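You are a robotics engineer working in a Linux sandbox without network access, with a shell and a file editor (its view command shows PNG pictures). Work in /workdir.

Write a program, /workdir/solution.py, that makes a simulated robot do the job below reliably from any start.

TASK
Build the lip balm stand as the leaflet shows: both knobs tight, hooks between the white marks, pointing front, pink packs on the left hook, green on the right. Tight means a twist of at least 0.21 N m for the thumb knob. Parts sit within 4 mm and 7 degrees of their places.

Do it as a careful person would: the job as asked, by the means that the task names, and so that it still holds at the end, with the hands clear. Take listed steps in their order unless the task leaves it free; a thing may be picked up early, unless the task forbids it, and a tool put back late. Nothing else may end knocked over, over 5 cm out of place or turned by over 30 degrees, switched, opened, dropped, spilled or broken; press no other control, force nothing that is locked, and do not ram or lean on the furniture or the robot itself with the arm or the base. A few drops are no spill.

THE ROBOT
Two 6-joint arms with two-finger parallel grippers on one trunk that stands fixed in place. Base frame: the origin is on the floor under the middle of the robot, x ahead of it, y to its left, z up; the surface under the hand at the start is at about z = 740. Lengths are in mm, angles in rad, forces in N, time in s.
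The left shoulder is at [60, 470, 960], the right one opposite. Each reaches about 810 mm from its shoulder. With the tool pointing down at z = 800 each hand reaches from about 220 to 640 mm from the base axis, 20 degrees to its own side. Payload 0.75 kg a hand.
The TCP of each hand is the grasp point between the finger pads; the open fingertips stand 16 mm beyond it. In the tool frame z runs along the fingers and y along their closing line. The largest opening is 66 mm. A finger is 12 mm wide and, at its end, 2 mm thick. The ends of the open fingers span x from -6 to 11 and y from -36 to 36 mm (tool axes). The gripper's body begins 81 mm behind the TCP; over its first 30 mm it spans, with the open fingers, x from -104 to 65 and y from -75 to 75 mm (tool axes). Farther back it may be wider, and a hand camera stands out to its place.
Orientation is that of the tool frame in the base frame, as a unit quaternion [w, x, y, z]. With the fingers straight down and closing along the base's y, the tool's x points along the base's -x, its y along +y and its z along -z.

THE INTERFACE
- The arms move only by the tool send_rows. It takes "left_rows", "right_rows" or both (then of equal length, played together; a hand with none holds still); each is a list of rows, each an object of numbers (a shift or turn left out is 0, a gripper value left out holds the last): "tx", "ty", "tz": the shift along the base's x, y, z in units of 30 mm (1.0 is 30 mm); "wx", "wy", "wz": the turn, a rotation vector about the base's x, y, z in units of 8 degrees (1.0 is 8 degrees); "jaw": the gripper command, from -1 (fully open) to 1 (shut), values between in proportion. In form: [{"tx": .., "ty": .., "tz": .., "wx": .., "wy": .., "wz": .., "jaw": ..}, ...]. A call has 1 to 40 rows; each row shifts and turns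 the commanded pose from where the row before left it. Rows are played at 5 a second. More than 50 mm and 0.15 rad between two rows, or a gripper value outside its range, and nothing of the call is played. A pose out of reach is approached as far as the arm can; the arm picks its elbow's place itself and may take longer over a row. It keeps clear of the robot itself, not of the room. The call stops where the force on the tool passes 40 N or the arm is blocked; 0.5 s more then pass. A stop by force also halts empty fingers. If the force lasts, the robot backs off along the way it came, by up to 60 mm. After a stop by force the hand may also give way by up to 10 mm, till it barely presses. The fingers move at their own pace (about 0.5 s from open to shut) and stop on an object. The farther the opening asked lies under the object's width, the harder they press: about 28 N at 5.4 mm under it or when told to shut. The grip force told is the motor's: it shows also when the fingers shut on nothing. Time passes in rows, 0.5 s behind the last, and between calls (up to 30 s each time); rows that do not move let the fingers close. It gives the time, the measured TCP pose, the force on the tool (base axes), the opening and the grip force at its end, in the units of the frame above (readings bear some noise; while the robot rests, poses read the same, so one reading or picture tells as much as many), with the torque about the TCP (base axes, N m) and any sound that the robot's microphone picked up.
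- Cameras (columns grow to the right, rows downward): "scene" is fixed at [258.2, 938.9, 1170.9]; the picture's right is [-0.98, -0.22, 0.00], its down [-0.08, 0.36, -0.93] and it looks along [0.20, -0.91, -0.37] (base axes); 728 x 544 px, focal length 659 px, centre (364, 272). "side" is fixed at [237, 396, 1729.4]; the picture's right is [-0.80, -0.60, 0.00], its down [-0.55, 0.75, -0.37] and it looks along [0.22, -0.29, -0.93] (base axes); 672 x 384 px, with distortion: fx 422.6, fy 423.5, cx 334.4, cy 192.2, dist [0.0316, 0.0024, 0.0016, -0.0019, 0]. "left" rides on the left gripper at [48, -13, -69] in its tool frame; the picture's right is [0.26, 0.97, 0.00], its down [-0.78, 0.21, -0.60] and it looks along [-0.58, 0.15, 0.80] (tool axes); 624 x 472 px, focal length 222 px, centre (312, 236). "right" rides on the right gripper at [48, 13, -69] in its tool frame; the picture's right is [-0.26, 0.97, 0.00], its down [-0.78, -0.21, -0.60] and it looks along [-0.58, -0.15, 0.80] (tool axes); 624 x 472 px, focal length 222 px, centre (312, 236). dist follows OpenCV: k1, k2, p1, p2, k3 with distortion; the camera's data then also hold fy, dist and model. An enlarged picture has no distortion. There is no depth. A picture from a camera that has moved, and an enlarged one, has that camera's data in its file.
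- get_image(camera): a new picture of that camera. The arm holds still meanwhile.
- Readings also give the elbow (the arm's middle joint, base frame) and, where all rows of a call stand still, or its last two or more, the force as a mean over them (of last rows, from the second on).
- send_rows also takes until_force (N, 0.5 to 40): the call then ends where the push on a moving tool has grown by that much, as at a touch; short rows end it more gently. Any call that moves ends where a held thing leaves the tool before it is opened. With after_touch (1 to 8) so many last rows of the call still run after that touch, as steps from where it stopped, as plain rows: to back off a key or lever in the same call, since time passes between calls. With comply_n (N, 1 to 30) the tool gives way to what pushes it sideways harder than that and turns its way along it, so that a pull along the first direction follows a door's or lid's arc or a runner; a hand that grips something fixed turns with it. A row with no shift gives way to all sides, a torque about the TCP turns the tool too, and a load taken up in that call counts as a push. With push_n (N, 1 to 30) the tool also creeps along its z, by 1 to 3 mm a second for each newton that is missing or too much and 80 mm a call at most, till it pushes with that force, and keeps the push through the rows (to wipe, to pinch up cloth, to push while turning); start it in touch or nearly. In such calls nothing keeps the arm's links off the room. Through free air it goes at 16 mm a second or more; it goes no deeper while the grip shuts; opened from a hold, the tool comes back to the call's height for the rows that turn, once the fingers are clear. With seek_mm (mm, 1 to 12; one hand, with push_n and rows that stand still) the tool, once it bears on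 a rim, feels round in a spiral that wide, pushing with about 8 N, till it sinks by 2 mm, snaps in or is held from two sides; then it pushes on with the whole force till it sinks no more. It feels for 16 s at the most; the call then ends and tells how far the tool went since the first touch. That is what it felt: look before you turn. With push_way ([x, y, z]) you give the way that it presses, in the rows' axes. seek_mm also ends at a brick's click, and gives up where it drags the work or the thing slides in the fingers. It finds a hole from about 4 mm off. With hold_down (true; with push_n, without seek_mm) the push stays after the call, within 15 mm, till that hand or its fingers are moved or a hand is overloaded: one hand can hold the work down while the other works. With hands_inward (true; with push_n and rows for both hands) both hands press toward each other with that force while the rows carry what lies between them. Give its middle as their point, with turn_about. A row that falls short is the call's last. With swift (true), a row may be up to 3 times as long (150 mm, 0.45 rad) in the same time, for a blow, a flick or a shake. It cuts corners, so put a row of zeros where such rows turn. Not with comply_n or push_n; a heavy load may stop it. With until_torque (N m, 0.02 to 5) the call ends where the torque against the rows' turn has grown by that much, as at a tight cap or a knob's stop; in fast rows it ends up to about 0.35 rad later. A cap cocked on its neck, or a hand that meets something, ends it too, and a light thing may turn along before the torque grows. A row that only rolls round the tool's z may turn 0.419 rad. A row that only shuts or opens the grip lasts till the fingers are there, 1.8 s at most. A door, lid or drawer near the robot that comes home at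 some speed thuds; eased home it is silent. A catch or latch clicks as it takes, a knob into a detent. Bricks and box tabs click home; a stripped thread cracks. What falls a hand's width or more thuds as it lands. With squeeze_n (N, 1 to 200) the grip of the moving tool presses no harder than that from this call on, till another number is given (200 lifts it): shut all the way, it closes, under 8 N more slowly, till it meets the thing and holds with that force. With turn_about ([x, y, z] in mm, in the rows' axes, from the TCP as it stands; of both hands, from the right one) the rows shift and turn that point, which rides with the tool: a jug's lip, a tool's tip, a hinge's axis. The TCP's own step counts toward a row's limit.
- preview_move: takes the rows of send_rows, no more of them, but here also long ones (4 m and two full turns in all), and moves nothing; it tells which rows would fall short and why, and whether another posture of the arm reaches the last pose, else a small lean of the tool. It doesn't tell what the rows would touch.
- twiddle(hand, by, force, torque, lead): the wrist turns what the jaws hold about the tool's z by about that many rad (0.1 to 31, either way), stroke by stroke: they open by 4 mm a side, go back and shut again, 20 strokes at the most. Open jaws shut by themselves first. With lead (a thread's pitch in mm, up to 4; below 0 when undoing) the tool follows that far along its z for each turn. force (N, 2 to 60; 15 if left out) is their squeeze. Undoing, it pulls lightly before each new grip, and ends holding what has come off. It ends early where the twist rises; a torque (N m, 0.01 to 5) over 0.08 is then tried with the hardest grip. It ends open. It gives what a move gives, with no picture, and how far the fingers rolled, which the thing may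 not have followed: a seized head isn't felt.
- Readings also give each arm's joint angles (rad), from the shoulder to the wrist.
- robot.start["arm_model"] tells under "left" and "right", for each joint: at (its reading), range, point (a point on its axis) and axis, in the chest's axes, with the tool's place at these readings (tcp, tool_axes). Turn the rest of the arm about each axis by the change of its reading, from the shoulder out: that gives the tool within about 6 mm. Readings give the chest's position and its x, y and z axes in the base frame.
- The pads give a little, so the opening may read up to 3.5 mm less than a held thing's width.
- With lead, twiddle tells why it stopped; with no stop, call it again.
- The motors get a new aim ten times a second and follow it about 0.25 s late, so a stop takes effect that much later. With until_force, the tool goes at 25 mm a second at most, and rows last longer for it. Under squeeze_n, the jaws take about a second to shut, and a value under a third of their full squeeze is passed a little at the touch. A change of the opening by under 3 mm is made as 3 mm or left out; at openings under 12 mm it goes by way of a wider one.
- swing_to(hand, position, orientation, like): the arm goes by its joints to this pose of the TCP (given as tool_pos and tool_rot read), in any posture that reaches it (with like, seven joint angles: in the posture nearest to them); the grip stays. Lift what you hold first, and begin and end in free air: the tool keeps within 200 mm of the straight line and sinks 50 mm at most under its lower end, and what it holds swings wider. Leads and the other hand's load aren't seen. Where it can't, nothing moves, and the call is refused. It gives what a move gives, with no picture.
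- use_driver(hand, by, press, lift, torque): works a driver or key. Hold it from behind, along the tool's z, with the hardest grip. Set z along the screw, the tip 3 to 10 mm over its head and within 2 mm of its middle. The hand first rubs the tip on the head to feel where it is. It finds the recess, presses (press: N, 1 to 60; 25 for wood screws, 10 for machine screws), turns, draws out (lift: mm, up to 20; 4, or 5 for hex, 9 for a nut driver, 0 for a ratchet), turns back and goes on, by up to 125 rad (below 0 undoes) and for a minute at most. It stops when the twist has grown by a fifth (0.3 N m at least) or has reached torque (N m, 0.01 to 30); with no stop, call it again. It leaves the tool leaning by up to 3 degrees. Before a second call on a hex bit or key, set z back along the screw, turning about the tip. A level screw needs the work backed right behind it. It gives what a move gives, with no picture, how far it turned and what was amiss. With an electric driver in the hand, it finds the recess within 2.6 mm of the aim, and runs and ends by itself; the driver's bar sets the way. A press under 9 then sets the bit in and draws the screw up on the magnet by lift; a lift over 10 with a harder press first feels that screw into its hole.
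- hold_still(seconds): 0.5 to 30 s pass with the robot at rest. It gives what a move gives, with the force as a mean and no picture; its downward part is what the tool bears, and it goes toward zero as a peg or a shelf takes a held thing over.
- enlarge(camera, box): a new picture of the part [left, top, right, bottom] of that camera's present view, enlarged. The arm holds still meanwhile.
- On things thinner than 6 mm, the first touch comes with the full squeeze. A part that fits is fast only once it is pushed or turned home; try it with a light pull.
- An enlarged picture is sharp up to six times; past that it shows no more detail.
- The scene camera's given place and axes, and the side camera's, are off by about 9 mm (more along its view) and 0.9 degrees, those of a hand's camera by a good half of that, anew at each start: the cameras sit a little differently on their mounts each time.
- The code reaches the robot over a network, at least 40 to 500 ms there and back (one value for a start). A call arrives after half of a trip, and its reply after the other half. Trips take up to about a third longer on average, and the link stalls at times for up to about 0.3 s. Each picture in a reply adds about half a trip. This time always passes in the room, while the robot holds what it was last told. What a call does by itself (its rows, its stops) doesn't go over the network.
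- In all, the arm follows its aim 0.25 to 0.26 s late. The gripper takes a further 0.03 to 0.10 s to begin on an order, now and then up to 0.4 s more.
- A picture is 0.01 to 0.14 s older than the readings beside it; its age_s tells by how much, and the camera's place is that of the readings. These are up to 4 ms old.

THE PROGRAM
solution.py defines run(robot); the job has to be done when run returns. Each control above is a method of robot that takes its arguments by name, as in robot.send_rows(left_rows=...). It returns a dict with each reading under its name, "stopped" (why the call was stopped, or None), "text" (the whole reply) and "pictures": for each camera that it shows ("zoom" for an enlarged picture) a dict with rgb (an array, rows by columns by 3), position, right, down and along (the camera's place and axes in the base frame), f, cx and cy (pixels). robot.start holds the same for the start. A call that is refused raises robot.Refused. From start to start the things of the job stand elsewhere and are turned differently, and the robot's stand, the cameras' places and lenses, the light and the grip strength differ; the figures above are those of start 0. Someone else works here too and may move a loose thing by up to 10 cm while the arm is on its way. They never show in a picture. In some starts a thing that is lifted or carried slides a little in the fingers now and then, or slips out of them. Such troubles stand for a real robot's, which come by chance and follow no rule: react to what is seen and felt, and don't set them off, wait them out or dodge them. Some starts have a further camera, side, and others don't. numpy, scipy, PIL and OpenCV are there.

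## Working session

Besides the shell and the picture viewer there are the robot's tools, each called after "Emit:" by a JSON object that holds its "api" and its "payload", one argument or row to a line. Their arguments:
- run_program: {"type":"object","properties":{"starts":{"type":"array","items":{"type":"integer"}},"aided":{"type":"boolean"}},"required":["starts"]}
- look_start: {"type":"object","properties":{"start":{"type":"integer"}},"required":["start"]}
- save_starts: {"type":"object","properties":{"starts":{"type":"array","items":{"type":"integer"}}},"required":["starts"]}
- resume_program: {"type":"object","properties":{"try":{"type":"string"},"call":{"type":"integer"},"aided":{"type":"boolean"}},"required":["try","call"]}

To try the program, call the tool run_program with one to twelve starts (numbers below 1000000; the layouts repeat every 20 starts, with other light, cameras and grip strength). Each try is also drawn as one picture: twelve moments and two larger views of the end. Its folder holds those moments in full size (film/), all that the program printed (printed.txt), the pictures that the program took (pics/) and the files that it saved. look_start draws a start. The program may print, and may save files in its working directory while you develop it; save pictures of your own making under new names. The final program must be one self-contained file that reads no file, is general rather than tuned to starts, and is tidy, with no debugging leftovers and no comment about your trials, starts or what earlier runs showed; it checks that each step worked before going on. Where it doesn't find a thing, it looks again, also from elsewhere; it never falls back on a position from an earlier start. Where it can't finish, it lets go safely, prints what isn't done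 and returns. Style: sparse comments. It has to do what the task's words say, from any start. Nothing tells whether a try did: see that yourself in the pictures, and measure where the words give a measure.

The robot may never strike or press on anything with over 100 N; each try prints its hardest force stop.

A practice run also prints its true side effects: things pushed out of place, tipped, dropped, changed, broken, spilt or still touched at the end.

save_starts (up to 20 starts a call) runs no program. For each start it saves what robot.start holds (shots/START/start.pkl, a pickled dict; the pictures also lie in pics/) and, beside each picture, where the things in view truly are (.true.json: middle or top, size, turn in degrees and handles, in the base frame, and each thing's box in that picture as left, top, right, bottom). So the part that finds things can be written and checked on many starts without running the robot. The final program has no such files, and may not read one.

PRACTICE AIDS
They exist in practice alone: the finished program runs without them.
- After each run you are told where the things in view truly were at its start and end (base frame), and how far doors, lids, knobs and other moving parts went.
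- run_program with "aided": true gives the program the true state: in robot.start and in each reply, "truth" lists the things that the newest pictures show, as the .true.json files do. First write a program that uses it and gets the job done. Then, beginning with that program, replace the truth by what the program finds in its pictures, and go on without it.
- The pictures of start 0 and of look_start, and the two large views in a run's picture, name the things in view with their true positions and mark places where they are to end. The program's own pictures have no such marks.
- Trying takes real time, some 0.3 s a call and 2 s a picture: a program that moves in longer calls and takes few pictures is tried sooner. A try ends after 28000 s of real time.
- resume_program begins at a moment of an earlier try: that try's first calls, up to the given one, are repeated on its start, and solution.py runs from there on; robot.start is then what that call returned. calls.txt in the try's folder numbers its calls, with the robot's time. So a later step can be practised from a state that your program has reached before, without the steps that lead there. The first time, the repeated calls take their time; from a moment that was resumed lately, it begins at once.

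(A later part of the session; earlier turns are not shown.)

```bash
cd /workdir; cat src/a_base.py src/b_shape.py src/c_parts.py
```

```text
"""Builds the lip balm stand: posts, cross bar, knobs, hooks and packs, in the leaflet's order.

One Kalman filter holds the arms' errors, the cameras' mounts and the parts' poses, and is fed by
matching the parts' edges in the pictures. One hand works while the other one watches.
Lengths are in mm and angles in rad; a pose is a 4 x 4 matrix in the base frame.
"""
import itertools

import cv2
import numpy as np
from scipy.spatial import ConvexHull
from scipy.spatial.transform import Rotation

TABLE = 740.0
X, Y, Z = np.eye(3)
HANDS = ("left", "right")
DEG = np.pi / 180


class Trouble(Exception):
    """A step went wrong and has to be taken up afresh."""


# ---------------------------------------------------------------- geometry

def unit(v):
    v = np.asarray(v, float)
    return v / (np.linalg.norm(v, axis=-1, keepdims=True) + 1e-12)


def norm(v):
    return np.linalg.norm(v, axis=-1)


def skew(v):
    return np.array([[0, -v[2], v[1]], [v[2], 0, -v[0]], [-v[1], v[0], 0]])


def rotation(v):
    return cv2.Rodrigues(np.asarray(v, float))[0]


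def turn_of(R):
    v = np.array([R[2, 1] - R[1, 2], R[0, 2] - R[2, 0], R[1, 0] - R[0, 1]]) / 2
    return v if R.trace() > 2.9999 else cv2.Rodrigues(np.ascontiguousarray(R))[0][:, 0]


def frame(R=np.eye(3), p=(0, 0, 0)):
    M = np.eye(4)
    M[:3, :3], M[:3, 3] = R, p
    return M


def shift(*p):
    return frame(p=np.ravel(p))


def spin(v, about=(0, 0, 0)):
    R = rotation(v)
    return frame(R, about - R @ about)


def inverse(M):
    out = np.zeros_like(M)
    out[..., :3, :3] = np.swapaxes(M[..., :3, :3], -1, -2)
    out[..., :3, 3] = -(out[..., :3, :3] @ M[..., :3, 3:])[..., 0]
    out[..., 3, 3] = 1
    return out


def apply(M, P):
    P = np.asarray(P, float)
    return P @ np.swapaxes(M[..., :3, :3], -1, -2) + (M[..., None, :3, 3] if P.ndim > 1 else M[..., :3, 3])


def nudge(M, d):
    """M shifted by d[:3] and turned about its own origin by d[3:]."""
    return frame(rotation(d[3:]) @ M[:3, :3], M[:3, 3] + d[:3])


def gap(A, B):
    """The nudge that takes A to B."""
    return np.r_[B[:3, 3] - A[:3, 3], turn_of(B[:3, :3] @ A[:3, :3].T)]


def lever(r):
    """Carries a nudge over to a point that lies r further on."""
    A = np.eye(6)
    A[:3, 3:] = -skew(r)
    return A


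def facing(z, y, p=(0, 0, 0)):
    z = unit(z)
    y = unit(y - z * (z @ y))
    return frame(np.c_[np.cross(y, z), y, z], p)


def between(A, B, step, turn=0.1):
    """Poses along the straight way from A to B, A left out."""
    d = gap(A, B)
    n = int(max(norm(d[:3]) / step, norm(d[3:]) / turn)) + 1
    return [nudge(A, d * k / n) for k in range(1, n + 1)]


def wrap(a):
    return (a + np.pi) % (2 * np.pi) - np.pi


class Chain:
    """Kinematics of one arm. The wrist is always kept bent to the same side."""
    JOINTS = [0, 1, 3, 4, 5, 6]

    def __init__(self, start, hand):
        model = start["arm_model"][hand]
        chest = frame(np.array(start["chest axes"]).T, start["chest position"])
        self.at = np.array(model["at"])[self.JOINTS]
        self.points = apply(chest, np.array(model["point"])[self.JOINTS])
        self.axes = unit(np.array(model["axis"])[self.JOINTS] @ chest[:3, :3].T)
        self.home = chest @ frame(rotation(turn_of(np.array(model["tool_axes"]).T)), model["tcp"])
        self.low, self.high = (np.array(model["range"])[self.JOINTS] + [0.06, -0.06]).T
        self.low[2], self.low[4] = 0.3, 0.25
        self.shoulder, self.elbow, self.wrist = self.points[[1, 2, 4]]
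        self.offset = apply(inverse(self.home), self.wrist)
        self.upper, self.fore = norm(self.elbow - self.shoulder), norm(self.wrist - self.elbow)
        self.skews = [skew(a) for a in self.axes]

    def links(self, Q, count=6):
        """How each link has moved from the model's own posture."""
        Q = np.asarray(Q, float)
        out = []
        for i, K in enumerate(self.skews[:count]):
            a = (Q[..., i] - self.at[i])[..., None, None]
            M = np.zeros(Q.shape[:-1] + (4, 4))
            M[..., :3, :3] = np.eye(3) + np.sin(a) * K + (1 - np.cos(a)) * (K @ K)
            M[..., :3, 3] = self.points[i] - M[..., :3, :3] @ self.points[i]
            M[..., 3, 3] = 1
            out.append(out[-1] @ M if out else M)
        return out

    def pose(self, Q):
        return self.links(Q)[5] @ self.home

    def jacobian(self, q):
        L = np.array(self.links(q))
        M = L[5] @ self.home
        axes = (L[:, :3, :3] @ self.axes[:, :, None])[..., 0]
        points = (L[:, :3, :3] @ self.points[:, :, None])[..., 0] + L[:, :3, 3]
        return M, np.vstack([np.cross(axes, M[:3, 3] - points).T, axes.T])

    def _planar(self, wrist):
        d = wrist - self.shoulder
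        r, a, b = norm(d), self.upper, self.fore
        lift = np.arcsin(d[..., 2] / r) + np.arccos(np.clip((a * a + r * r - b * b) / (2 * a * r), -1, 1))
        bend = np.arccos(np.clip((r * r - a * a - b * b) / (2 * a * b), -1, 1))
        return np.stack([np.arctan2(d[..., 1], d[..., 0]), -lift, bend], -1)

    def solve(self, M):
        """Joint angles for poses; they may lie outside the limits."""
        M = np.asarray(M)
        side = unit(np.cross(Z, self.wrist - self.shoulder))
        signs = np.sign([self.axes[0] @ Z, self.axes[1] @ side, self.axes[2] @ side])
        Q = np.zeros(M.shape[:-2] + (6,))
        Q[..., :3] = self.at[:3] + signs * (self._planar(apply(M, self.offset)) - self._planar(self.wrist))
        roll, pitch = self.axes[3], self.axes[4]
        basis, bent = np.c_[roll, pitch, np.cross(roll, pitch)], rotation(pitch * self.at[4])
        R = inverse(self.links(Q, 3)[2])[..., :3, :3] @ M[..., :3, :3] @ self.home[:3, :3].T @ bent
        R = basis.T @ R @ basis
        sense = np.sign(self.axes[5] @ bent @ roll)
        Q[..., 3] = wrap(self.at[3] + np.arctan2(R[..., 1, 0], -R[..., 2, 0]))
        Q[..., 4] = np.arccos(np.clip(R[..., 0, 0], -1, 1))
        Q[..., 5] = wrap(self.at[5] + sense * np.arctan2(R[..., 0, 1], R[..., 0, 2]))
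        return Q

    def slack(self, Q):
        """The least distance of any joint from its limit."""
        return np.minimum(Q - self.low, self.high - Q).min(-1)
from a_base import *

# ---------------------------------------------------------------- outlines

CREASE, ROUND, PRINT = 0, 1, 2


class Shape:
    """A rigid thing: edges to match, convex solids that hide them and blocks to keep clear of."""

    def __init__(self, tone=None):
        self.tone, self.edges, self.solids, self.blocks, self.groups = tone, [], [], [], 0

    def edge(self, a, b, n1, n2, kind=CREASE, bevel=0.0, weight=1.0, polarity=1, join=False):
        """A crease lies between faces n1 and n2; a printed line lies on n1 with n2 pointing outward."""
        self.groups += not join
        self.edges.append(np.r_[a, b, n1, n2, kind, bevel, weight, polarity, self.groups])

    def loop(self, points, normal, rim=True, bevel=0.0, weight=1.0, polarity=1):
        """A closed outline, anticlockwise about normal."""
        points, normal = np.asarray(points, float), np.asarray(normal, float)
        for i, (a, b) in enumerate(zip(points, np.roll(points, -1, 0))):
            out = unit(np.cross(b - a, normal))
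            inset = bevel * (out + normal)
            join = norm(b - a) < 6 and i % max(1, len(points) // 6) > 0
            self.edge(a - inset, b - inset, normal, out, CREASE if rim else PRINT, bevel, weight, polarity, join)

    def hull(self, points):
        self.solids.append(np.unique(ConvexHull(np.asarray(points, float)).equations.round(4), axis=0))

    def block(self, low, high, pose=np.eye(4)):
        low, high = np.array(low, float), np.array(high, float)
        self.blocks.append((pose @ shift((low + high) / 2), (high - low) / 2))

    def box(self, low, high, bevel=0.0, skip=(), weight=1.0, base=1.0, block=True):
        """skip names the faces (1, 2, 3 for x, y, z, with sign) whose edges don't show."""
        low, high, eye = np.array(low, float), np.array(high, float), np.eye(3)
        for k, si, sj in itertools.product(range(3), (-1, 1), (-1, 1)):
            i, j = (k + 1) % 3, (k + 2) % 3
            faces = (si * (i + 1), sj * (j + 1))
            if weight and not set(faces) & set(skip):
                a, b = low + bevel, high - bevel
                a[i] = b[i] = b[i] if si > 0 else a[i]
                a[j] = b[j] = b[j] if sj > 0 else a[j]
                self.edge(a, b, si * eye[i], sj * eye[j], CREASE, bevel, weight * (base if -3 in faces else 1))
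        self.solids.append(np.r_[np.c_[eye, bevel / 2 - high], np.c_[-eye, low + bevel / 2]])
        if block:
            self.block(low, high)

    def rod(self, a, b, radius, ends=(1, 1), bevel=0.0, weight=1.0, sides=24):
        a, b = np.array(a, float), np.array(b, float)
        pose = facing(b - a, Y if abs(unit(b - a)[0]) > 0.9 else X, a)
        axis, length = pose[:3, 2], norm(b - a)
        for side in (-1, 1):
            self.edge(a + bevel * axis, b - bevel * axis, 0 * X, side * X, ROUND, radius, weight)
        for end, z, sense in zip(ends, (0, length), (-1, 1)):
            if end:
                rim = apply(pose, circle(radius, sides) + z * Z)[::sense]
                self.loop(rim, sense * axis, True, bevel, weight * end)
        normals = unit(circle(1, 12)) @ pose[:3, :3].T
        caps = [np.r_[axis, bevel / 2 - axis @ b], np.r_[-axis, bevel / 2 + axis @ a]]
        self.solids.append(np.r_[np.c_[normals, bevel * 0.4 - radius * 0.95 - normals @ a], caps])
        self.block([-radius, -radius, 0], [radius, radius, length], pose)

    def finish(self):
        self.edges = np.reshape(self.edges, (-1, 17))
        balls = []
        for pose, half in self.blocks:
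            r = max(half.min() * 1.15, 2.5)
            steps = [np.linspace(r - h, h - r, int(h / max(0.8 * r, 6)) + 2) if h > 1.3 * r else [0] for h in half]
            balls += [np.r_[apply(pose, p), r] for p in itertools.product(*steps)]
        self.balls = np.array(balls)
        self.corners = np.concatenate([apply(pose, CUBE * half) for pose, half in self.blocks])
        self.middle = (self.corners.min(0) + self.corners.max(0)) / 2
        return self

    def lines(self, eye):
        """The edges as seen from eye: their ends, outward directions, visibility and polarity."""
        E = self.edges
        a, b, n1, n2, kind, bevel = E[:, 0:3], E[:, 3:6], E[:, 6:9], E[:, 9:12], E[:, 12], E[:, 13:14]
        along, view = unit(b - a), eye - (a + b) / 2
        view -= along * (view * along).sum(1)[:, None]
        distance = norm(view)[:, None] + 1e-9
        view /= distance
        f1, f2 = (n1 * view).sum(1), (n2 * view).sum(1)
        curved, printed = kind == ROUND, kind == PRINT
        out = np.cross(along, view)
        sense = (out * np.where(printed[:, None], n2, n1 + n2)).sum(1)
        out *= np.where(curved, n2[:, 0], np.where(sense >= 0, 1, -1))[:, None]
        outline = curved | ((f1 > 0) != (f2 > 0)) & ~printed
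        visible = curved | np.where(printed, f1 > 0.1, (f1 > 0) | (f2 > 0))
        offset = bevel * np.where(outline[:, None], out + view * bevel / distance, unit(n1 + n2))
        return a + offset, b + offset, out, visible, E[:, 15] * (outline | printed)


CUBE = np.array(list(itertools.product((-1, 1), repeat=3)), float)


def circle(radius, sides=24):
    a = np.arange(sides) * 2 * np.pi / sides
    return radius * (1 + (np.pi / sides) ** 2 / 3) * np.c_[np.cos(a), np.sin(a), 0 * a]


def oblong(x, y, corner=0.0):
    """A rectangle of these half sizes with rounded corners."""
    points = []
    for k, (sx, sy) in enumerate([(1, 1), (-1, 1), (-1, -1), (1, -1)]):
        for a in np.linspace(k, k + 1, 4 if corner else 1) * np.pi / 2:
            points.append([sx * (x - corner) + corner * np.cos(a), sy * (y - corner) + corner * np.sin(a), 0])
    return np.array(points)


def carried(solids, M):
    back = inverse(M)
    return [planes @ back for planes in solids]


def hidden(points, eye, solids, margin=0.0):
    """Which points can't be seen from eye for the solids."""
    if not len(solids) or not len(points):
        return np.zeros(len(points), bool)
    planes = np.concatenate(solids)
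    starts = np.cumsum([0] + [len(s) for s in solids[:-1]])
    rays = eye - points
    slope = rays @ planes[:, :3].T
    slope[np.abs(slope) < 1e-9] = 1e-9
    t = (margin - points @ planes[:, :3].T - planes[:, 3]) / slope
    enter = np.maximum.reduceat(np.where(slope < 0, t, 0), starts, 1)
    leave = np.minimum.reduceat(np.where(slope > 0, t, 1), starts, 1)
    return ((np.minimum(leave, 1) - np.maximum(enter, 0)).max(1) * norm(rays)) > 0.6
from b_shape import *

G = dict(fl=116, fw=75, ft=10, fr=3.4, sx=98, sy=30, so=12.64, si=8.17, sh=48, sr=1.48, bx=98, bR=10.36, bh=20, bhole=4.45, bt=2.95, bz0=0.2, bz1=20, m1=27, m2=57, mw=1.29, pw=8, pl=190.3, pt=224, pR=3.72, pr=1.42, kR=14.8, kh=21, kz=3.08, kr=2.5, kR2=10.37, kl=150, kw=75, kt=16, ry=120, rw=70, rt=3, rh=56, hw=12, hf=6, hb=5.88, htop=1.23, hlow=20.16, hz=11.66, hR=2.12, hl=78.12, hty=89.77, htz=7.36, hpl=2.91, hlowb=13.81, hs=2.23, cw=26, ch=115, ct=0.9, cr=3.01, oz=102.1, ow=6.12, oh=6.27, orr=3.54, al=115, aw=32, at=10.95, ah=90, au=19.3, ae=12, aw2=20.76, al2=104.69, f0=8.62, f1=-1.31, f2=18.66, f3=-18.81, f4=1.47, f5=24.29, f6=4.92, f7=23.2, f8=4.65, f9=-0.09)


def foot_shape(g=G):
    s = Shape("dark")
    s.box([-g['fl'], -g['fw'], 0], [g['fl'], g['fw'], g['ft']], g['fr'], base=0.3)
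    for x in (-g['sx'], g['sx']):
        s.box([x - g['so'], g['sy'] - g['so'], g['ft']], [x + g['so'], g['sy'] + g['so'], g['sh']], g['sr'], skip=(-3,))
        s.loop(oblong(g['si'], g['si']) + [x, g['sy'], g['sh']], Z, rim=False)
    return s.finish()


def bar_shape(g=G):
    s = Shape("dark")
    L = g['bx'] - g['bR'] + .5
    s.box([-L, -g['bt'], g['bz0']], [L, g['bt'], g['bz1']], .5, skip=(1, -1))
    for x in (-g['bx'], g['bx']):
        s.rod([x, 0, 0], [x, 0, g['bh']], g['bR'])
        s.loop(circle(g['bhole'], 16) + [x, 0, g['bh']], Z, rim=False)
        s.loop(circle(g['bhole'], 16)[::-1] + [x, 0, 0], -Z, rim=False)
    for mark, side in itertools.product((g['m1'], g['m2'], -g['m1'], -g['m2']), (-1, 1)):
        x = mark + side * g['mw']
        s.edge([x, .6 - g['bt'], g['bz1']], [x, g['bt'] - .6, g['bz1']], Z, side * X, PRINT, polarity=-1)
        for y in (-1, 1):
            s.edge([x, y * g['bt'], g['bz0'] + 1], [x, y * g['bt'], g['bz1'] - 1], y * Y, side * X, PRINT, polarity=-1)
    return s.finish()


def post_shape(g=G):
    s = Shape()
    w = g['pw']
    s.box([-w, -w, 0], [w, w, g['pl']], g['pr'])
    s.rod([0, 0, g['pl']], [0, 0, g['pt']], g['pR'], (0, 1), .5, sides=12)
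    return s.finish()


def knob_shape(g=G):
    s = Shape("red")
    s.rod([0, 0, g['kz']], [0, 0, g['kh']], g['kR'], bevel=g['kr'])
    s.rod([0, 0, 0], [0, 0, g['kz']], g['kR2'], (1, 0), weight=.5)
    return s.finish()


def block_shape(g=G):
    s = Shape("wood")
    s.box([-g['kw'], -g['kl'], 0], [g['kw'], g['kl'], g['kt']], 1, base=.3)
    s.box([-g['rw'], g['ry'] - g['rt'], g['kt']], [g['rw'], g['ry'] + g['rt'], g['rh']], .8, skip=(-3,), weight=.5)
    return s.finish()


def rack_shape(g=G):
    s = Shape("wood")
    s.box([-g['al'], -g['aw'], 0], [g['al'], g['aw'], g['at']], 1, base=.3, block=False)
    s.box([-g['al2'], -g['aw2'], g['ah'] - g['au']], [g['al2'], g['aw2'], g['ah']], 1, block=False)
    s.block([-115, -32, 0], [115, 32, 90])
    for x in (-75, 0, 75):
        s.box([x - 16, -16, 90], [x + 16, 16, 133], weight=0)
        s.box([x - 7, -29, 118], [x + 7, -16, 133], weight=0)
    return s.finish()


def hook_shape(g=G):
    s = Shape()
    w = g['hw']
    s.box([-w, -g['hf'], 0], [w, g['hb'], g['htop']], .5)
    s.box([-w, -g['hf'], -g['hlow']], [w, -g['hf'] + g['hpl'], 0], .4, skip=(3,))
    s.box([-w, g['hb'] - g['hpl'], -g['hlowb']], [w, g['hb'], 0], .4, skip=(3,))
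    knee = [0, -g['hl'], -g['hz'] + g['hs']]
    s.rod([0, -g['hf'], -g['hz']], knee, g['hR'], (0, 0), sides=12)
    s.rod(knee, [0, -g['hty'], -g['hz'] + g['htz']], g['hR'], (0, 1), sides=12)
    return s.finish()


def pack_shape(tone, g=G):
    s = Shape(tone)
    upright = spin(X * np.pi / 2)
    card = apply(upright, oblong(g['cw'], g['ch'] / 2, g['cr'])) + g['ch'] / 2 * Z
    hole = apply(upright, oblong(g['ow'], g['oh'], g['orr'])) + g['oz'] * Z
    for y in (-1, 1):
        s.loop(card[::-y] + y * g['ct'] * Y, y * Y)
        s.loop(hole[::y] + y * g['ct'] * Y, y * Y)
    t = g['ct'] * .9
    for x0, x1, z0, z1 in [(-25, 25, 1, 94.5), (-25, 25, 107.5, 114.5), (-25, -6.5, 80, 114), (6.5, 25, 80, 114)]:
        s.box([x0, -t, z0], [x1, t, z1], weight=0, block=False)
    s.block([-26, -1, 0], [26, 1, 115])
    s.box([-12, -9.5, 15], [12, 9.5, 75], weight=0)
    return s.finish()


def finger_shape(side):
    """One finger with its tip's inner edge at y = 0."""
    s = Shape("dark")
    P = np.array([[8.6, 0, 16], [-1.3, 0, 16], [-1.3, 1.5, 16], [8.6, 1.5, 16],
                  [18.7, 4.9, -35], [-18.8, 4.7, -35], [-18.8, 23.5, -35], [18.7, 24.3, -35]]) * [1, side, 1]
    faces = unit(np.cross(np.roll(P[:4], -1, 0) - P[:4], P[4:] - P[:4]))
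    faces *= np.sign((faces * (P[:4] - P.mean(0))).sum(1))[:, None]
    for i in range(4):
        s.edge(P[i], P[(i + 1) % 4], Z, faces[i])
        s.edge(P[i], P[i] + 0.8 * (P[i + 4] - P[i]), faces[i - 1], faces[i])
    s.hull(P)
    root = [[x, y * side, z] for x, z in [(28, -42), (29, -54), (-26, -56), (-20, -78), (21, -78)] for y in (6, 28)]
    s.hull(np.r_[P[4:], root])
    s.block([-6, -1, -35], [6, 1, 16])
    return s.finish()


MAKE = dict(foot=foot_shape, bar=bar_shape, post=post_shape, knob=knob_shape, block=block_shape, hook=hook_shape, rack=rack_shape,
            pink=lambda g=G: pack_shape("pink", g), green=lambda g=G: pack_shape("green", g),
            fingera=lambda g=G: finger_shape(-1), fingerb=lambda g=G: finger_shape(1))
SHAPES = {name: make() for name, make in MAKE.items()}
```

```bash
cd /workdir; cat src/d_vision.py
```

```text
from c_parts import *

# ---------------------------------------------------------------- what is believed

class Belief:
    """The state of the Kalman filter."""

    def __init__(self):
        self.x, self.P = np.zeros(0), np.zeros((0, 0))

    def grow(self, count):
        n = len(self.x)
        self.x, self.P = np.pad(self.x, (0, count)), np.pad(self.P, (0, count))
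        return slice(n, n + count)

    def reset(self, part, covariance):
        self.x[part] = self.P[part] = self.P[:, part] = 0
        self.P[part, part] = covariance


class Body:
    """A thing or a camera whose pose is known, up to a nudge, in its parent's frame."""

    def __init__(self, belief, kind=None):
        self.belief, self.kind, self.shape = belief, kind, SHAPES.get(kind)
        self.part, self.parent, self.local = belief.grow(6), None, None

    def place(self, parent, local, sigmas, pivot=(0, 0, 0)):
        """Sets the pose anew; sigmas are in the parent's axes, about the body's point pivot."""
        A = lever(-local[:3, :3] @ pivot)
        self.parent, self.local = parent, local
        self.belief.reset(self.part, A @ np.diag(np.square(sigmas)) @ A.T)

    def loosen(self, sigmas, pivot=(0, 0, 0)):
        A = lever(-self.local[:3, :3] @ pivot)
        self.belief.P[self.part, self.part] += A @ np.diag(np.square(sigmas)) @ A.T

    def state(self, x):
        """The pose and its derivative by the state."""
        above, J = self.parent.state(x) if self.parent else (np.eye(4), np.zeros((6, len(x))))
        M = above @ nudge(self.local, x[self.part])
        J = lever(M[:3, 3] - above[:3, 3]) @ J
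        J[:, self.part] += np.kron(np.eye(2), above[:3, :3])
        return M, J

    @property
    def seat(self):
        return nudge(self.local, self.belief.x[self.part])

    @property
    def pose(self):
        return self.parent.pose @ self.seat if self.parent else self.seat


class Camera(Body):
    def __init__(self, belief, start, name, arm=None):
        super().__init__(belief)
        data, self.name = start["pictures"][name], name
        pose = frame(rotation(turn_of(np.c_[data["right"], data["down"], data["along"]])), data["position"])
        if arm:
            self.place(arm, inverse(arm.pose) @ pose, [4.5] * 3 + [0.006] * 3)
        else:
            self.place(None, pose, [8, 12, 8] + [0.012] * 3)
        self.lens = Lens(self, data["f"], np.array([data["cx"], data["cy"]]) - 0.5, np.array(data["rgb"].shape[1::-1]))


# ---------------------------------------------------------------- matching outlines in pictures

TONES = {"dark": unit([1, 1, 1]), "red": unit([-2, 1, 1]), "pink": unit([-1, 1.3, -0.3]),
         "green": unit([1.3, -1, -0.3]), "wood": unit([-1, 0, 1])}


class Lens:
    """How a camera maps points to pixels."""

    def __init__(self, camera, f, centre, size):
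        self.camera, self.f, self.centre, self.size = camera, f, centre, size

    def pixel(self, points):
        return points[..., :2] / np.maximum(points[..., 2:], 1e-3) * self.f + self.centre

    def inside(self, points, border=3):
        x = self.pixel(points)
        return (points[..., 2] > 15) & (x > border).all(-1) & (x < self.size - 1 - border).all(-1)

    def framing(self, points, margin):
        """The box that holds these points and margin mm round them, and the lens of its enlargement."""
        points = apply(inverse(self.camera.pose), points)
        x, scale = self.pixel(points), self.f / max(points[:, 2].mean(), 30)
        low, high = (np.clip(v, 0, self.size) for v in (x.min(0) - margin * scale, x.max(0) + margin * scale))
        share = min(1, max(*((high - low) / self.size), 1 / 6, 0.15 * scale))
        half = share * self.size / 2
        low = np.clip((low + high) / 2 - half, 0, self.size - 2 * half)
        return np.r_[low, low + 2 * half].round(), Lens(self.camera, self.f / share, (self.centre - low) / share, self.size)


class Picture(Lens):
    def __init__(self, data, camera):
        self.rgb = data["rgb"]
        super().__init__(camera, data["f"], np.array([data["cx"], data["cy"]]) - 0.5, np.array(self.rgb.shape[1::-1]))
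        self.log = np.log(cv2.GaussianBlur(self.rgb.astype(np.float32), (0, 0), 0.7) + 14)
        grey = self.log.mean(2)
        self.grain = float(np.median(np.abs(grey[:, 2:] - grey[:, :-2]))) + 1e-3
        self.maps = {}

    def edge_maps(self, tone, reach):
        if (tone, reach) not in self.maps:
            shrink = 1 if reach < 4 else 2 if reach < 12 else 3
            image = cv2.resize(self.log, None, fx=1 / shrink, fy=1 / shrink, interpolation=cv2.INTER_AREA)
            self.maps[tone, reach] = edge_maps(image, tone, round(reach / shrink), 2 * self.grain / shrink), shrink
        return self.maps[tone, reach]

    def crossings(self, marks, reach, tone):
        """Places and strengths of the edges that cross each mark's normal within reach pixels."""
        steps, normal = np.arange(-reach - 1, reach + 2), marks.normal
        line = marks.pixel[:, None] + steps[:, None] * normal[:, None]
        total = 0
        for side in (-2.4, -1.2, 0, 1.2, 2.4):
            at = (line + side * normal[:, None, ::-1] * [-1, 1]).astype(np.float32)
            total = total + cv2.remap(self.log, at, None, cv2.INTER_LINEAR, borderMode=cv2.BORDER_REPLICATE)
        slope = (total[:, 2:] - total[:, :-2]) / 5
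        size = norm(slope)
        if tone:
            signed, known = slope @ TONES[tone] * marks.polarity[:, None], marks.polarity[:, None] != 0
            if tone == "dark":
                size = np.where(known & (signed <= 0), 0, size)
            else:
                size = np.where(known, np.maximum(signed, 0) * 1.5, size * 0.6)
        a, b, c = size[:, :-2], size[:, 1:-1], size[:, 2:]
        peak = (b > a) & (b >= c) & (b > 1.6 * self.grain + 0.008)
        place = steps[2:-2] + np.clip(0.5 * (a - c) / np.minimum(a - 2 * b + c, -1e-6), -0.5, 0.5)
        # The logarithm draws an edge toward its dark side.
        place = place + (0.5 * (slope ** 3).sum(2) / ((slope ** 2).sum(2) + 1e-6))[:, 1:-1]
        return place, peak * b / (b + 0.06 + 3 * self.grain)


def edge_maps(image, tone, reach, noise):
    """For 16 directions: how clear an edge that faces that way lies within reach pixels."""
    image = cv2.GaussianBlur(image, (0, 0), 0.6)
    gx, gy = cv2.Sobel(image, -1, 1, 0, scale=0.25), cv2.Sobel(image, -1, 0, 1, scale=0.25)
    if tone:
        mix = (TONES[tone] * (1 if tone == "dark" else 2)).astype(np.float32)
        gx, gy = gx @ mix, gy @ mix
    else:
        best = np.argmax(gx * gx + gy * gy, 2)[..., None]
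        gx, gy = (np.take_along_axis(g, best, 2)[..., 0] * 1.6 for g in (gx, gy))
    size = np.hypot(gx, gy) + 1e-9
    clear = np.maximum(size - noise, 0)
    clear /= clear + (0.2 if tone == "dark" else 0.08)
    r, maps = max(1, reach), []
    disc = cv2.getStructuringElement(cv2.MORPH_ELLIPSE, (2 * r + 1, 2 * r + 1))
    for a in np.arange(16 if tone else 8, dtype=np.float32) * np.pi / 8:
        match = (gx * np.cos(a) + gy * np.sin(a)) / size
        near = clear * np.clip(((match if tone else np.abs(match)) - 0.88) / 0.08, 0, 1)
        near = cv2.blur(cv2.dilate(near, disc), (r | 1, r | 1))
        maps.append(near - 0.6 * cv2.blur(near, (8 * r + 9, 8 * r + 9)))
    return np.array(maps if tone else maps + maps)


class Marks:
    """Evenly spread points on the edges of a body that a picture shows, for a state x + basis @ z."""

    def __init__(self, picture, body, solids, x, basis, most=300):
        (C, Jc), (M, Jm) = picture.camera.state(x), body.state(x)
        shape, view = body.shape, inverse(C) @ M
        eye = inverse(view)[:3, 3]
        a, b, out, visible, polarity = shape.lines(eye)
        shown = np.flatnonzero(visible)
        counts = np.maximum(2, (norm(b - a)[shown] / 0.5).astype(int))
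        edge, count = np.repeat(shown, counts), np.repeat(counts, counts)
        share = (np.arange(len(edge)) - np.repeat(np.cumsum(counts) - counts, counts) + 0.5) / count
        points = a[edge] + (b - a)[edge] * share[:, None]
        seen = apply(view, points)
        run = picture.pixel(apply(view, points + (b - a)[edge] / count[:, None])) - picture.pixel(seen)
        length = np.cumsum(np.r_[0, norm(run) * picture.inside(seen)])
        self.step = max(5, length[-1] / most)
        k = np.flatnonzero(np.diff(np.floor(length / self.step + 0.5)))
        k = k[~hidden(points[k], eye, shape.solids, -0.05)]
        k = k[~hidden(apply(M, points[k]), C[:3, 3], solids, 0.3)]
        self.picture, self.body, self.edge, self.share = picture, body, edge[k], share[k]
        self.points, self.pixel = points[k], picture.pixel(seen[k])
        self.normal = unit(run[k, ::-1] * [-1, 1])
        outward = picture.pixel(apply(view, self.points + 0.2 * out[self.edge])) - self.pixel
        self.normal *= np.where((outward * self.normal).sum(1) >= 0, 1, -1)[:, None]
        self.polarity, self.weight = polarity[self.edge], shape.edges[self.edge, 14]
        J = (Jm - lever(M[:3, 3] - C[:3, 3]) @ Jc) @ basis
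        arms = self.points @ M[:3, :3].T
        motion = C[:3, :3].T @ (J[:3] + np.cross(J[3:].T, arms[:, None]).transpose(0, 2, 1))
        self.scale = picture.f / seen[k, 2]
        self.flow = (motion[:, :2] - (seen[k, :2] / seen[k, 2:])[..., None] * motion[:, 2:]) * self.scale[:, None, None]
        self.across = np.einsum("ni,nik->nk", self.normal, self.flow)
        self.sigma = np.hypot(0.35, 0.12 * self.scale)
        group = shape.edges[self.edge, 16].astype(int)
        fellows = np.bincount(group)[group]
        self.credit = self.weight * np.minimum(0.7, (0.9 + fellows * self.step / 500) / fellows)


class Match:
    """Fits bodies' outlines to pictures. pairs holds (picture, body); cover(body, x) gives what may hide it."""

    def __init__(self, belief, pairs, cover):
        self.belief, self.pairs, self.cover, rows = belief, pairs, cover, []
        for picture, body in pairs:
            (C, Jc), (M, Jm) = picture.camera.state(belief.x), body.state(belief.x)
            rows.append((Jm - lever(M[:3, 3] - C[:3, 3]) @ Jc) * np.repeat([1, 100], 3)[:, None])
        J = np.concatenate(rows)
        spread, ways = np.linalg.eigh(J @ belief.P @ J.T)
        self.basis = belief.P @ J.T @ ways[:, spread > 1e-6] / np.sqrt(spread[spread > 1e-6])
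        self.z, self.quality, self.count, self.marks = np.zeros(self.basis.shape[1]), 0.0, 0, []

    def sample(self, z):
        x = self.belief.x + self.basis @ z
        marks = [Marks(picture, body, self.cover(body, x), x, self.basis) for picture, body in self.pairs]
        return [m for m in marks if len(m.edge)]

    def search(self, marks, keep, reach):
        """Tries a grid along the ways in which the outline is free to move most."""
        across = np.concatenate([m.across for m in marks])
        spread, ways = np.linalg.eigh(across.T @ across / len(across))
        sigmas, ways = np.sqrt(np.maximum(spread[::-1], 1e-12)), ways[:, ::-1][:, :5]
        if sigmas[0] * reach < 4:
            return [self.z], max(2.0, sigmas[0] * reach)
        for radius in (2, 3, 4, 6, 8, 11, 15, 20, 28, 40, 56, 80):
            counts = (reach * sigmas[:5] / (0.9 * radius) + 0.35).astype(int)
            if np.prod(2.0 * counts + 1) <= 30000:
                break
        grid = np.stack(np.meshgrid(*[np.arange(-c, c + 1) for c in counts]), -1).reshape(-1, len(counts))
        grid = grid * 0.9 * radius / sigmas[:5]
        grid = grid[norm(grid) <= reach * 1.07].astype(np.float32)
        score, total = 0, 0
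        for m in marks:
            k = np.arange(0, len(m.edge), max(1, len(across) // 110))
            maps, shrink = m.picture.edge_maps(m.body.shape.tone, radius)
            at = (m.pixel[k, :, None] + 0.5).astype(np.float32) + (m.flow[k] @ ways).astype(np.float32) @ grid.T
            u, v = (np.clip(at[:, i] / shrink, 0, maps.shape[2 - i] - 1).astype(np.int32) for i in (0, 1))
            way = np.round(np.arctan2(*m.normal[k].T[::-1]) * 8 / np.pi).astype(int) + 8 * (m.polarity[k] < 0)
            value, free = maps[way[:, None] % 16, v, u], m.polarity[k] == 0
            if m.body.shape.tone:
                value[free] = 0.5 * np.maximum(value[free], maps[(way[free, None] + 8) % 16, v[free], u[free]])
            score, total = score + m.weight[k] @ value, total + m.weight[k].sum()
        score, found = score / total - 0.004 * norm(grid) ** 2, []
        while len(found) < keep and score.max() > -5:
            found.append(grid[score.argmax()])
            score[norm((grid - found[-1]) * sigmas[:5]) < 2 * radius] = -9
        return [ways @ g for g in found], 1.3 * radius + norm(sigmas[5:])

    def settle(self, z, radius, rounds):
        """Draws the outline to the nearest clear edges, from radius pixels down to a fraction of one."""
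        for left in range(rounds, 0, -1):
            marks = self.sample(z)
            if sum(len(m.edge) for m in marks) < 8:
                return None
            found = [m.picture.crossings(m, int(2 * radius + 4), m.body.shape.tone) for m in marks]
            places, strengths = (np.concatenate(f) for f in zip(*found))
            across, sigma, credit, weight = (np.concatenate([getattr(m, name) for m in marks])
                                             for name in ("across", "sigma", "credit", "weight"))
            step, rows = np.zeros_like(z), np.arange(len(places))
            for width in np.geomspace(max(radius, 0.6), max(0.5, radius / 4) if left > 1 else 0.4, 7):
                off = (places - (across @ step)[:, None]) / np.hypot(1.3 * sigma, width)[:, None]
                likely = strengths * np.exp(-0.5 * off * off)
                pick = likely.argmax(1)
                likely, place, strength = likely[rows, pick], places[rows, pick], strengths[rows, pick]
                w = credit * likely / (likely + 0.12) * np.minimum(1, 0.25 + strength) / (sigma ** 2 + 0.09 * width ** 2)
                information = (across.T * w) @ across + np.eye(len(z))
                step = np.linalg.solve(information, across.T @ (w * place) - z)
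            z, radius = z + step, max(1.0, radius / 3)
        miss = place - across @ step
        hits = np.exp(-0.5 * miss ** 2 / (1.7 * sigma ** 2 + 0.25)) * np.minimum(1, 2.5 * strength)
        cuts = np.cumsum([len(m.edge) for m in marks])[:-1]
        for m, *found in zip(marks, *(np.split(v, cuts) for v in (hits, miss, w))):
            m.hits, m.miss, m.trust = found
            m.pixel = m.pixel + m.flow @ step
        return dict(z=z, information=information, quality=float(hits @ weight / weight.sum()), marks=marks, count=len(hits))

    def run(self, keep=4, reach=3.2):
        marks = self.sample(self.z)
        self.count = expected = sum(len(m.edge) for m in marks)
        if expected < 8 or not len(self.z):
            return self
        starts, radius = self.search(marks, keep, reach)
        tries = [t for t in (self.settle(z, radius, 2 if radius < 5 else 3) for z in starts) if t]
        if tries:
            best = max(tries, key=lambda t: t["quality"] * min(1, t["count"] / expected / 0.7) ** 0.5 - 0.003 * t["z"] @ t["z"])
            vars(self).update(self.settle(best["z"], 1.5, 1) or best)
        return self

    def accept(self):
        shrink = np.linalg.inv(self.information) - np.eye(len(self.z))
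        self.belief.x += self.basis @ self.z
        self.belief.P += self.basis @ shrink @ self.basis.T
```

```bash
cd /workdir; cat src/e_arm.py
```

```text
import heapq
from d_vision import *

# ---------------------------------------------------------------- the arms

# Balls (x, y, z, radius) that fill a finger, with y from its tip's inner edge, and the rest of the hand.
FINGER_BALLS = np.array([[x, (16 - z) * 0.094 + r, z, r] for z, r, xs in [
    (15, 1.1, (-0.5, 3.6, 7.8)), (11, 1.8, (-1.3, 3.3, 7.9)), (5.5, 2.8, (-2.2, 3, 8)), (-2, 4.1, (-3.5, 2.3, 8.2)),
    (-12, 5.9, (-5, 1.6, 8.4)), (-24, 8, (-7, 8.6)), (-38, 11, (-9, 14)), (-52, 12.5, (-13, 2, 17)), (-68, 13, (-9, 10))]
    for x in xs])
HAND_BALLS = np.array(
    [[x, y, -90, 14] for x in (-10, 10) for y in np.linspace(-63, 63, 7)]
    + [[x, y, z, 6] for x in (-17, 17) for y in (-71, 71) for z in (-83, -97)]
    + [[x, y, -97, 12] for x in (-22, 23) for y in (-30, 0, 30)]
    + [[57, 0, -83, 16], [36, 0, -88, 9], [-6, 0, -120, 30], [-48, 0, -125, 16]]
    + [[x, y, z, 23] for x, z in ((-94, -115), (-74, -124)) for y in (-6, 6)]
    + [[0, 0, -160, 36], [0, 0, -200, 38]], float) + [0, 0, 0, 4]
LIMB_RADIUS = 42.0
PAD = np.array([3.4, 0, 11])
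# For each joint: the lead that overcomes its friction, its give per N m, its sag per N m of weight and its play.
BAND = np.array([1.5, 20, 7.5, 2, 3, 2.5]) / 1000
GIVE = np.array([23, 3.8, 4.4, 12.8, 27, 96]) / 1000
SAG = np.array([0, -2.7, -1.9, -8, -6.5, 0]) / 1000
PLAY = np.array([0.8, 0.8, 1.2, 2, 2, 2]) / 1000


def hand_shape(side):
    s = Shape()
    s.box([-34, -77, -103], [36, 77, -77], weight=0)
    s.box([52, side * 14 - 14, -98], [73, side * 14 + 14, -76], weight=0)
    s.box([-115, -24, -142], [-30, 24, -95], weight=0)
    s.box([-35, -28, -230], [28, 28, -100], weight=0)
    return s.finish()


class Arm:
    """One arm. Postures are joint readings; the belief holds how its base and joints truly differ from them."""

    def __init__(self, world, hand):
        self.world, self.belief, self.hand = world, world.belief, hand
        start = world.robot.start
        self.chain, self.side = Chain(start, hand), -1 if hand == "left" else 1
        self.shape = hand_shape(self.side)
        self.base = Body(self.belief)
        self.base.place(None, shift(self.chain.shoulder), [7, 5, 1.5, 0.003, 0.003, 0.005])
        self.offsets, self.play = self.belief.grow(6), self.belief.grow(6)
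        self.belief.reset(self.offsets, np.diag(np.square([0.008, 0.006, 0.008, 0.04, 0.04, 0.04])))
        self.q = np.full(6, 99.0)
        self.read(start)
        self.camera = Camera(self.belief, start, hand, self)
        self.load, self.sense, self.bias, self.band = None, np.zeros(6), np.zeros(6), BAND.copy()
        self.aim = self.chain.pose(self.q + self.sag(self.q))

    def read(self, reply):
        # The joints are told more coarsely than the tool's place.
        q = np.array(reply[self.hand + "_joint angles"])[Chain.JOINTS]
        M, J = self.chain.jacobian(q)
        fine = J[:3].T @ np.linalg.solve(J[:3] @ J[:3].T + 4e4 * np.eye(3), reply[self.hand + "_tool_pos"] - M[:3, 3])
        last, self.q, self.width = self.q, q + fine, reply[self.hand + "_width"]
        kept = np.exp(-np.abs(self.q - last).max() / 0.6)
        self.belief.x[self.play] *= kept
        self.belief.P[self.play] *= kept
        self.belief.P[:, self.play] *= kept
        self.belief.P[self.play, self.play] += np.diag(PLAY ** 2 * (1 - kept ** 2))

    def errors(self, x=None):
        x = self.belief.x if x is None else x
        return nudge(self.base.local, x[self.base.part]) @ inverse(self.base.local), x[self.offsets] + x[self.play]

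    def state(self, x):
        base, offsets = self.errors(x)
        M, by_joint = self.chain.jacobian(self.q + offsets)
        J = np.zeros((6, len(x)))
        J[:, self.base.part] = lever(M[:3, 3] - self.chain.shoulder)
        J[:, self.offsets] = J[:, self.play] = by_joint
        return base @ M, J

    def pose_at(self, Q, x=None):
        base, offsets = self.errors(x)
        return base @ self.chain.pose(Q + offsets)

    @property
    def pose(self):
        return self.pose_at(self.q)

    def solve(self, M):
        base, offsets = self.errors()
        return self.chain.solve(inverse(base) @ M) - offsets

    def finger_balls(self, width):
        return np.concatenate([FINGER_BALLS * [1, s, 1, 1] + [0, s * width / 2, 0, 0] for s in (-1, 1)])

    def hand_balls(self, width):
        body = HAND_BALLS.copy()
        body[body[:, 0] > 30, 1] = 14 * self.side
        return body if width is None else np.r_[self.finger_balls(width), body]

    def limbs(self, Q):
        """Shoulder, elbow and wrist."""
        base, offsets = self.errors()
        links = self.chain.links(Q + offsets, 3)
        elbow, wrist = apply(base @ links[1], self.chain.elbow), apply(base @ links[2], self.chain.wrist)
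        return self.chain.shoulder + 0 * elbow, elbow, wrist

    def limb_balls(self, Q):
        shoulder, elbow, wrist = (p[..., None, :] for p in self.limbs(Q))
        t = np.linspace(0.16, 1, 7)[:, None]
        limb = np.concatenate([wrist + t * (elbow - wrist), elbow + t * (shoulder - elbow)], -2)
        return np.concatenate([limb, np.full(limb.shape[:-1] + (1,), LIMB_RADIUS)], -1)

    def solids(self, x):
        """What of this arm may hide things from a camera."""
        M, joints = self.pose_at(self.q, x), self.limbs(self.q)
        out = carried(self.shape.solids, M)
        for s, name in ((-1, "fingera"), (1, "fingerb")):
            out += carried(SHAPES[name].solids, M @ shift(0, s * self.width / 2, 0))
        for a, b in zip(joints, joints[1:]):
            planes = np.c_[np.r_[np.eye(3), -np.eye(3)], [-32, -32, -norm(b - a) - 25, -32, -32, -25]]
            out += carried([planes], facing(b - a, np.cross(Z, b - a), a))
        return out

    def sag(self, q):
        """How far the command has to lie beyond the joints for them to bear the arm's weight."""
        links = np.array(self.chain.links(q))
        axes = (links[:, :3, :3] @ self.chain.axes[:, :, None])[..., 0]
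        points = (links[:, :3, :3] @ self.chain.points[:, :, None])[..., 0] + links[:, :3, 3]
        masses = [(5.4, points[2], 2), (5.4, points[4], 3), (9.1, apply(links[5] @ self.chain.home, [-9, 0, -110]), 6)]
        return SAG * sum(weight * (np.cross(p - points, -Z) * axes).sum(1) * (np.arange(6) < joints) / 1000
                         for weight, p, joints in masses)

    def send(self, aims, width=None, **options):
        rows = []
        for aim in aims:
            for step in between(self.aim, aim, 49, 0.148):
                d = gap(self.aim, step) / np.repeat([30, 8 * DEG], 3)
                rows.append(dict(zip(("tx", "ty", "tz", "wx", "wy", "wz"), map(float, d))))
                self.aim = step
        if width is not None:
            rows = [dict(row, jaw=float(1 - np.clip(width, 0, 66) / 33)) for row in rows]
        for k in range(0, len(rows), 40):
            reply = self.world.call("send_rows", **{self.hand + "_rows": rows[k:k + 40]}, **options)
            if reply["stopped"] or "out of reach" in reply["text"]:
                self.resume()
                return False
        return True

    def resume(self):
        """After a stop the robot takes the measured pose for its command."""
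        self.aim, self.sense, self.bias = self.chain.pose(self.q), np.zeros(6), np.zeros(6)

    def lead(self, q):
        return q + self.sag(q) + self.bias + self.band * self.sense

    def drive(self, path, width=None, force=0 * Z, point=PAD, **options):
        """Goes through these postures, leading each joint by its friction and by its share of a force at point."""
        aims, last = [], self.q
        for q, F in zip(path, np.broadcast_to(force, (len(path), 3))):
            moving = np.abs(q - last) > 0.001
            self.sense, last = np.where(moving, np.sign(q - last), self.sense), np.where(moving, q, last)
            M, J = self.chain.jacobian(q)
            aims.append(self.chain.pose(self.lead(q) + GIVE * (J.T @ np.r_[F, np.cross(M[:3, :3] @ point, F)]) / 1000))
        return self.send(aims, width, **options)

    def press(self, force, point=PAD):
        """Presses where the hand is, and eases off again."""
        ramp = np.array([0.2, 0.4, 0.6, 0.8, 1, 1, 1])[:, None]
        self.drive([self.q] * len(ramp), force=ramp * force, point=point)
        self.drive([self.q] * 3, force=np.array([[0.6], [0.3], [0]]) * force, point=point)

    def line(self, M, step=8.0, **options):
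        path = self.solve(np.array(between(self.pose, M, step, step / 200)))
        if self.chain.slack(path).min() < -0.05 or np.abs(np.diff(np.r_[[self.q], path], axis=0)).max() > 0.5:
            raise Trouble("the straight way is out of reach")
        return self.drive(path, **options)

    def settle(self, M, point=PAD, tolerance=1.0, rounds=3):
        """Brings the hand to M in free air, judged at this point of the tool's frame."""
        for _ in range(rounds):
            miss, q = gap(self.pose @ shift(point), M @ shift(point)), self.solve(M)
            if norm(miss[:3]) < tolerance and norm(miss[3:]) < tolerance / 70:
                break
            before = self.sense
            self.drive([q, q])
            error, turned = np.clip(q - self.q, -0.03, 0.03), self.sense * before < 0
            self.band = np.clip(self.band + 0.2 * turned * self.sense * error, 0.4 * BAND, 2 * BAND)
            self.bias += np.where(turned, 0.3, 0.5) * error
        return norm(apply(self.pose, point) - apply(M, point))

    def grip(self, width, **options):
        self.send([self.aim] * 3, width, **options)

    def spaced(self, corners, step):
        """Postures along straight joint moves through corners, at most step mm of the hand's way apart."""
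        out = [corners[0]]
        for a, b in zip(corners, corners[1:]):
            M = self.chain.pose(np.linspace(a, b, 9))
            way = max(max(norm(d[:3]), 300 * norm(d[3:])) for d in map(gap, M, M[1:]))
            out += list(np.linspace(a, b, int(8 * way / step) + 2)[1:])
        return np.array(out)

    def paced(self, corners, clearance):
        """One posture for each row: slow at the corners and near things, fast in the open."""
        path = []
        for ends in zip(corners, corners[1:]):
            Q = self.spaced(ends, 5)
            k, last = 0, len(Q) - 1
            speed = np.clip(0.15 * clearance(Q) + 1, 1.5, 6 if self.load else 8.5)
            speed[[0, -1]] = 1.5
            away = np.abs(np.arange(len(Q)) - np.arange(len(Q))[:, None])
            speed = np.sqrt(speed ** 2 + 4 * away).min(1)
            while k < last:
                k = min(last, k + speed[int(k)])
                path.append(Q[0] + (Q[-1] - Q[0]) * k / last)
        return path


def moved_balls(M, balls):
    centres = apply(M, balls[:, :3])
    return np.concatenate([centres, np.broadcast_to(balls[:, 3:], centres.shape[:-1] + (1,))], -1)


def ball_gap(a, b):
    """The least distance between two sets of balls, for each set in a."""
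    pa, pb = a[..., :3].astype(np.float32), np.swapaxes(b[..., :3], -1, -2).astype(np.float32)
    square = (pa * pa).sum(-1)[..., None] + (pb * pb).sum(-2)[..., None, :] - 2 * pa @ pb
    return ((np.sqrt(np.maximum(square, 0)) - b[..., None, :, 3].astype(np.float32)).min(-1) - a[..., 3]).min(-1)


def block_gap(balls, blocks):
    """The least distance from the table and the blocks, for each set of balls; 60 stands for more."""
    flat = balls.reshape(-1, 4).astype(np.float32)
    least = np.minimum(flat[:, 2] - TABLE, 60 + flat[:, 3])
    points, low, high = np.ascontiguousarray(flat[:, :3].T), flat[:, :3].min(0) - 100, flat[:, :3].max(0) + 100
    for pose, half in blocks:
        extent = np.abs(pose[:3, :3]) @ half
        if (pose[:3, 3] + extent > low).all() and (pose[:3, 3] - extent < high).all():
            back = inverse(pose)[:3].astype(np.float32)
            d = np.abs(back[:, :3] @ points + back[:, 3:]) - half[:, None].astype(np.float32)
            inside = np.minimum(d.max(0), 0)
            np.maximum(d, 0, out=d)
            least = np.minimum(least, np.sqrt((d * d).sum(0)) + inside)
    return (least - flat[:, 3]).reshape(balls.shape[:-1]).min(-1)


def route(arm, start, goal, clearance, margin=22.0):
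    """A way in joint space that keeps the margin, or as much of it as its ends have; None if there is none."""
    ends, rng = np.array([start, goal]), np.random.default_rng(0)
    have, poses = clearance(ends) - 1.5, arm.pose_at(ends)
    probes = np.array([[0, 0, 0], [0, 120, -90], [-120, 0, -90.0]])

    def free(Q):
        away = norm(apply(arm.pose_at(Q), probes)[:, None] - apply(poses, probes)).max(-1)
        return clearance(Q) >= np.minimum(margin, (have + 0.15 * np.maximum(away - 10, 0)).min(1))

    if free(arm.spaced(ends, 14)).all():
        return ends
    near = [shift(0, 0, up) @ M @ shift(0, 0, -back) for M in poses for up in (0, 40, 100, 180) for back in (0, 40, 100)]
    mixed = start + rng.uniform(-0.1, 1.1, (260, 6)) * (goal - start) + rng.normal(0, 0.25, (260, 6)) - [0, 0.15, 0, 0, 0, 0]
    nodes = np.r_[arm.solve(np.array(near)), mixed]
    nodes = nodes[arm.chain.slack(nodes) > 0]
    nodes = np.r_[ends, nodes[free(nodes)]] if len(nodes) else ends
    cost = norm((nodes[:, None] - nodes) * [500, 500, 350, 170, 200, 150])
    queue, before, checks = [(0.0, 0.0, 0, 0)], {}, 0
    while queue and 1 not in before and checks < 900:
        _, spent, node, parent = heapq.heappop(queue)
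        if node in before:
            continue
        checks += 1
        if node == parent or free(arm.spaced(nodes[[parent, node]], 14)).all():
            before[node] = parent
            for other in set(range(len(nodes))) - set(before):
                total = spent + cost[node, other] + 30
                heapq.heappush(queue, (total + 1.5 * cost[other, 1] - 1e4 * (other == 1), total, other, node))
    if 1 not in before:
        return None
    chain = [1]
    while chain[-1]:
        chain.append(before[chain[-1]])
    return nodes[chain[::-1]]
```

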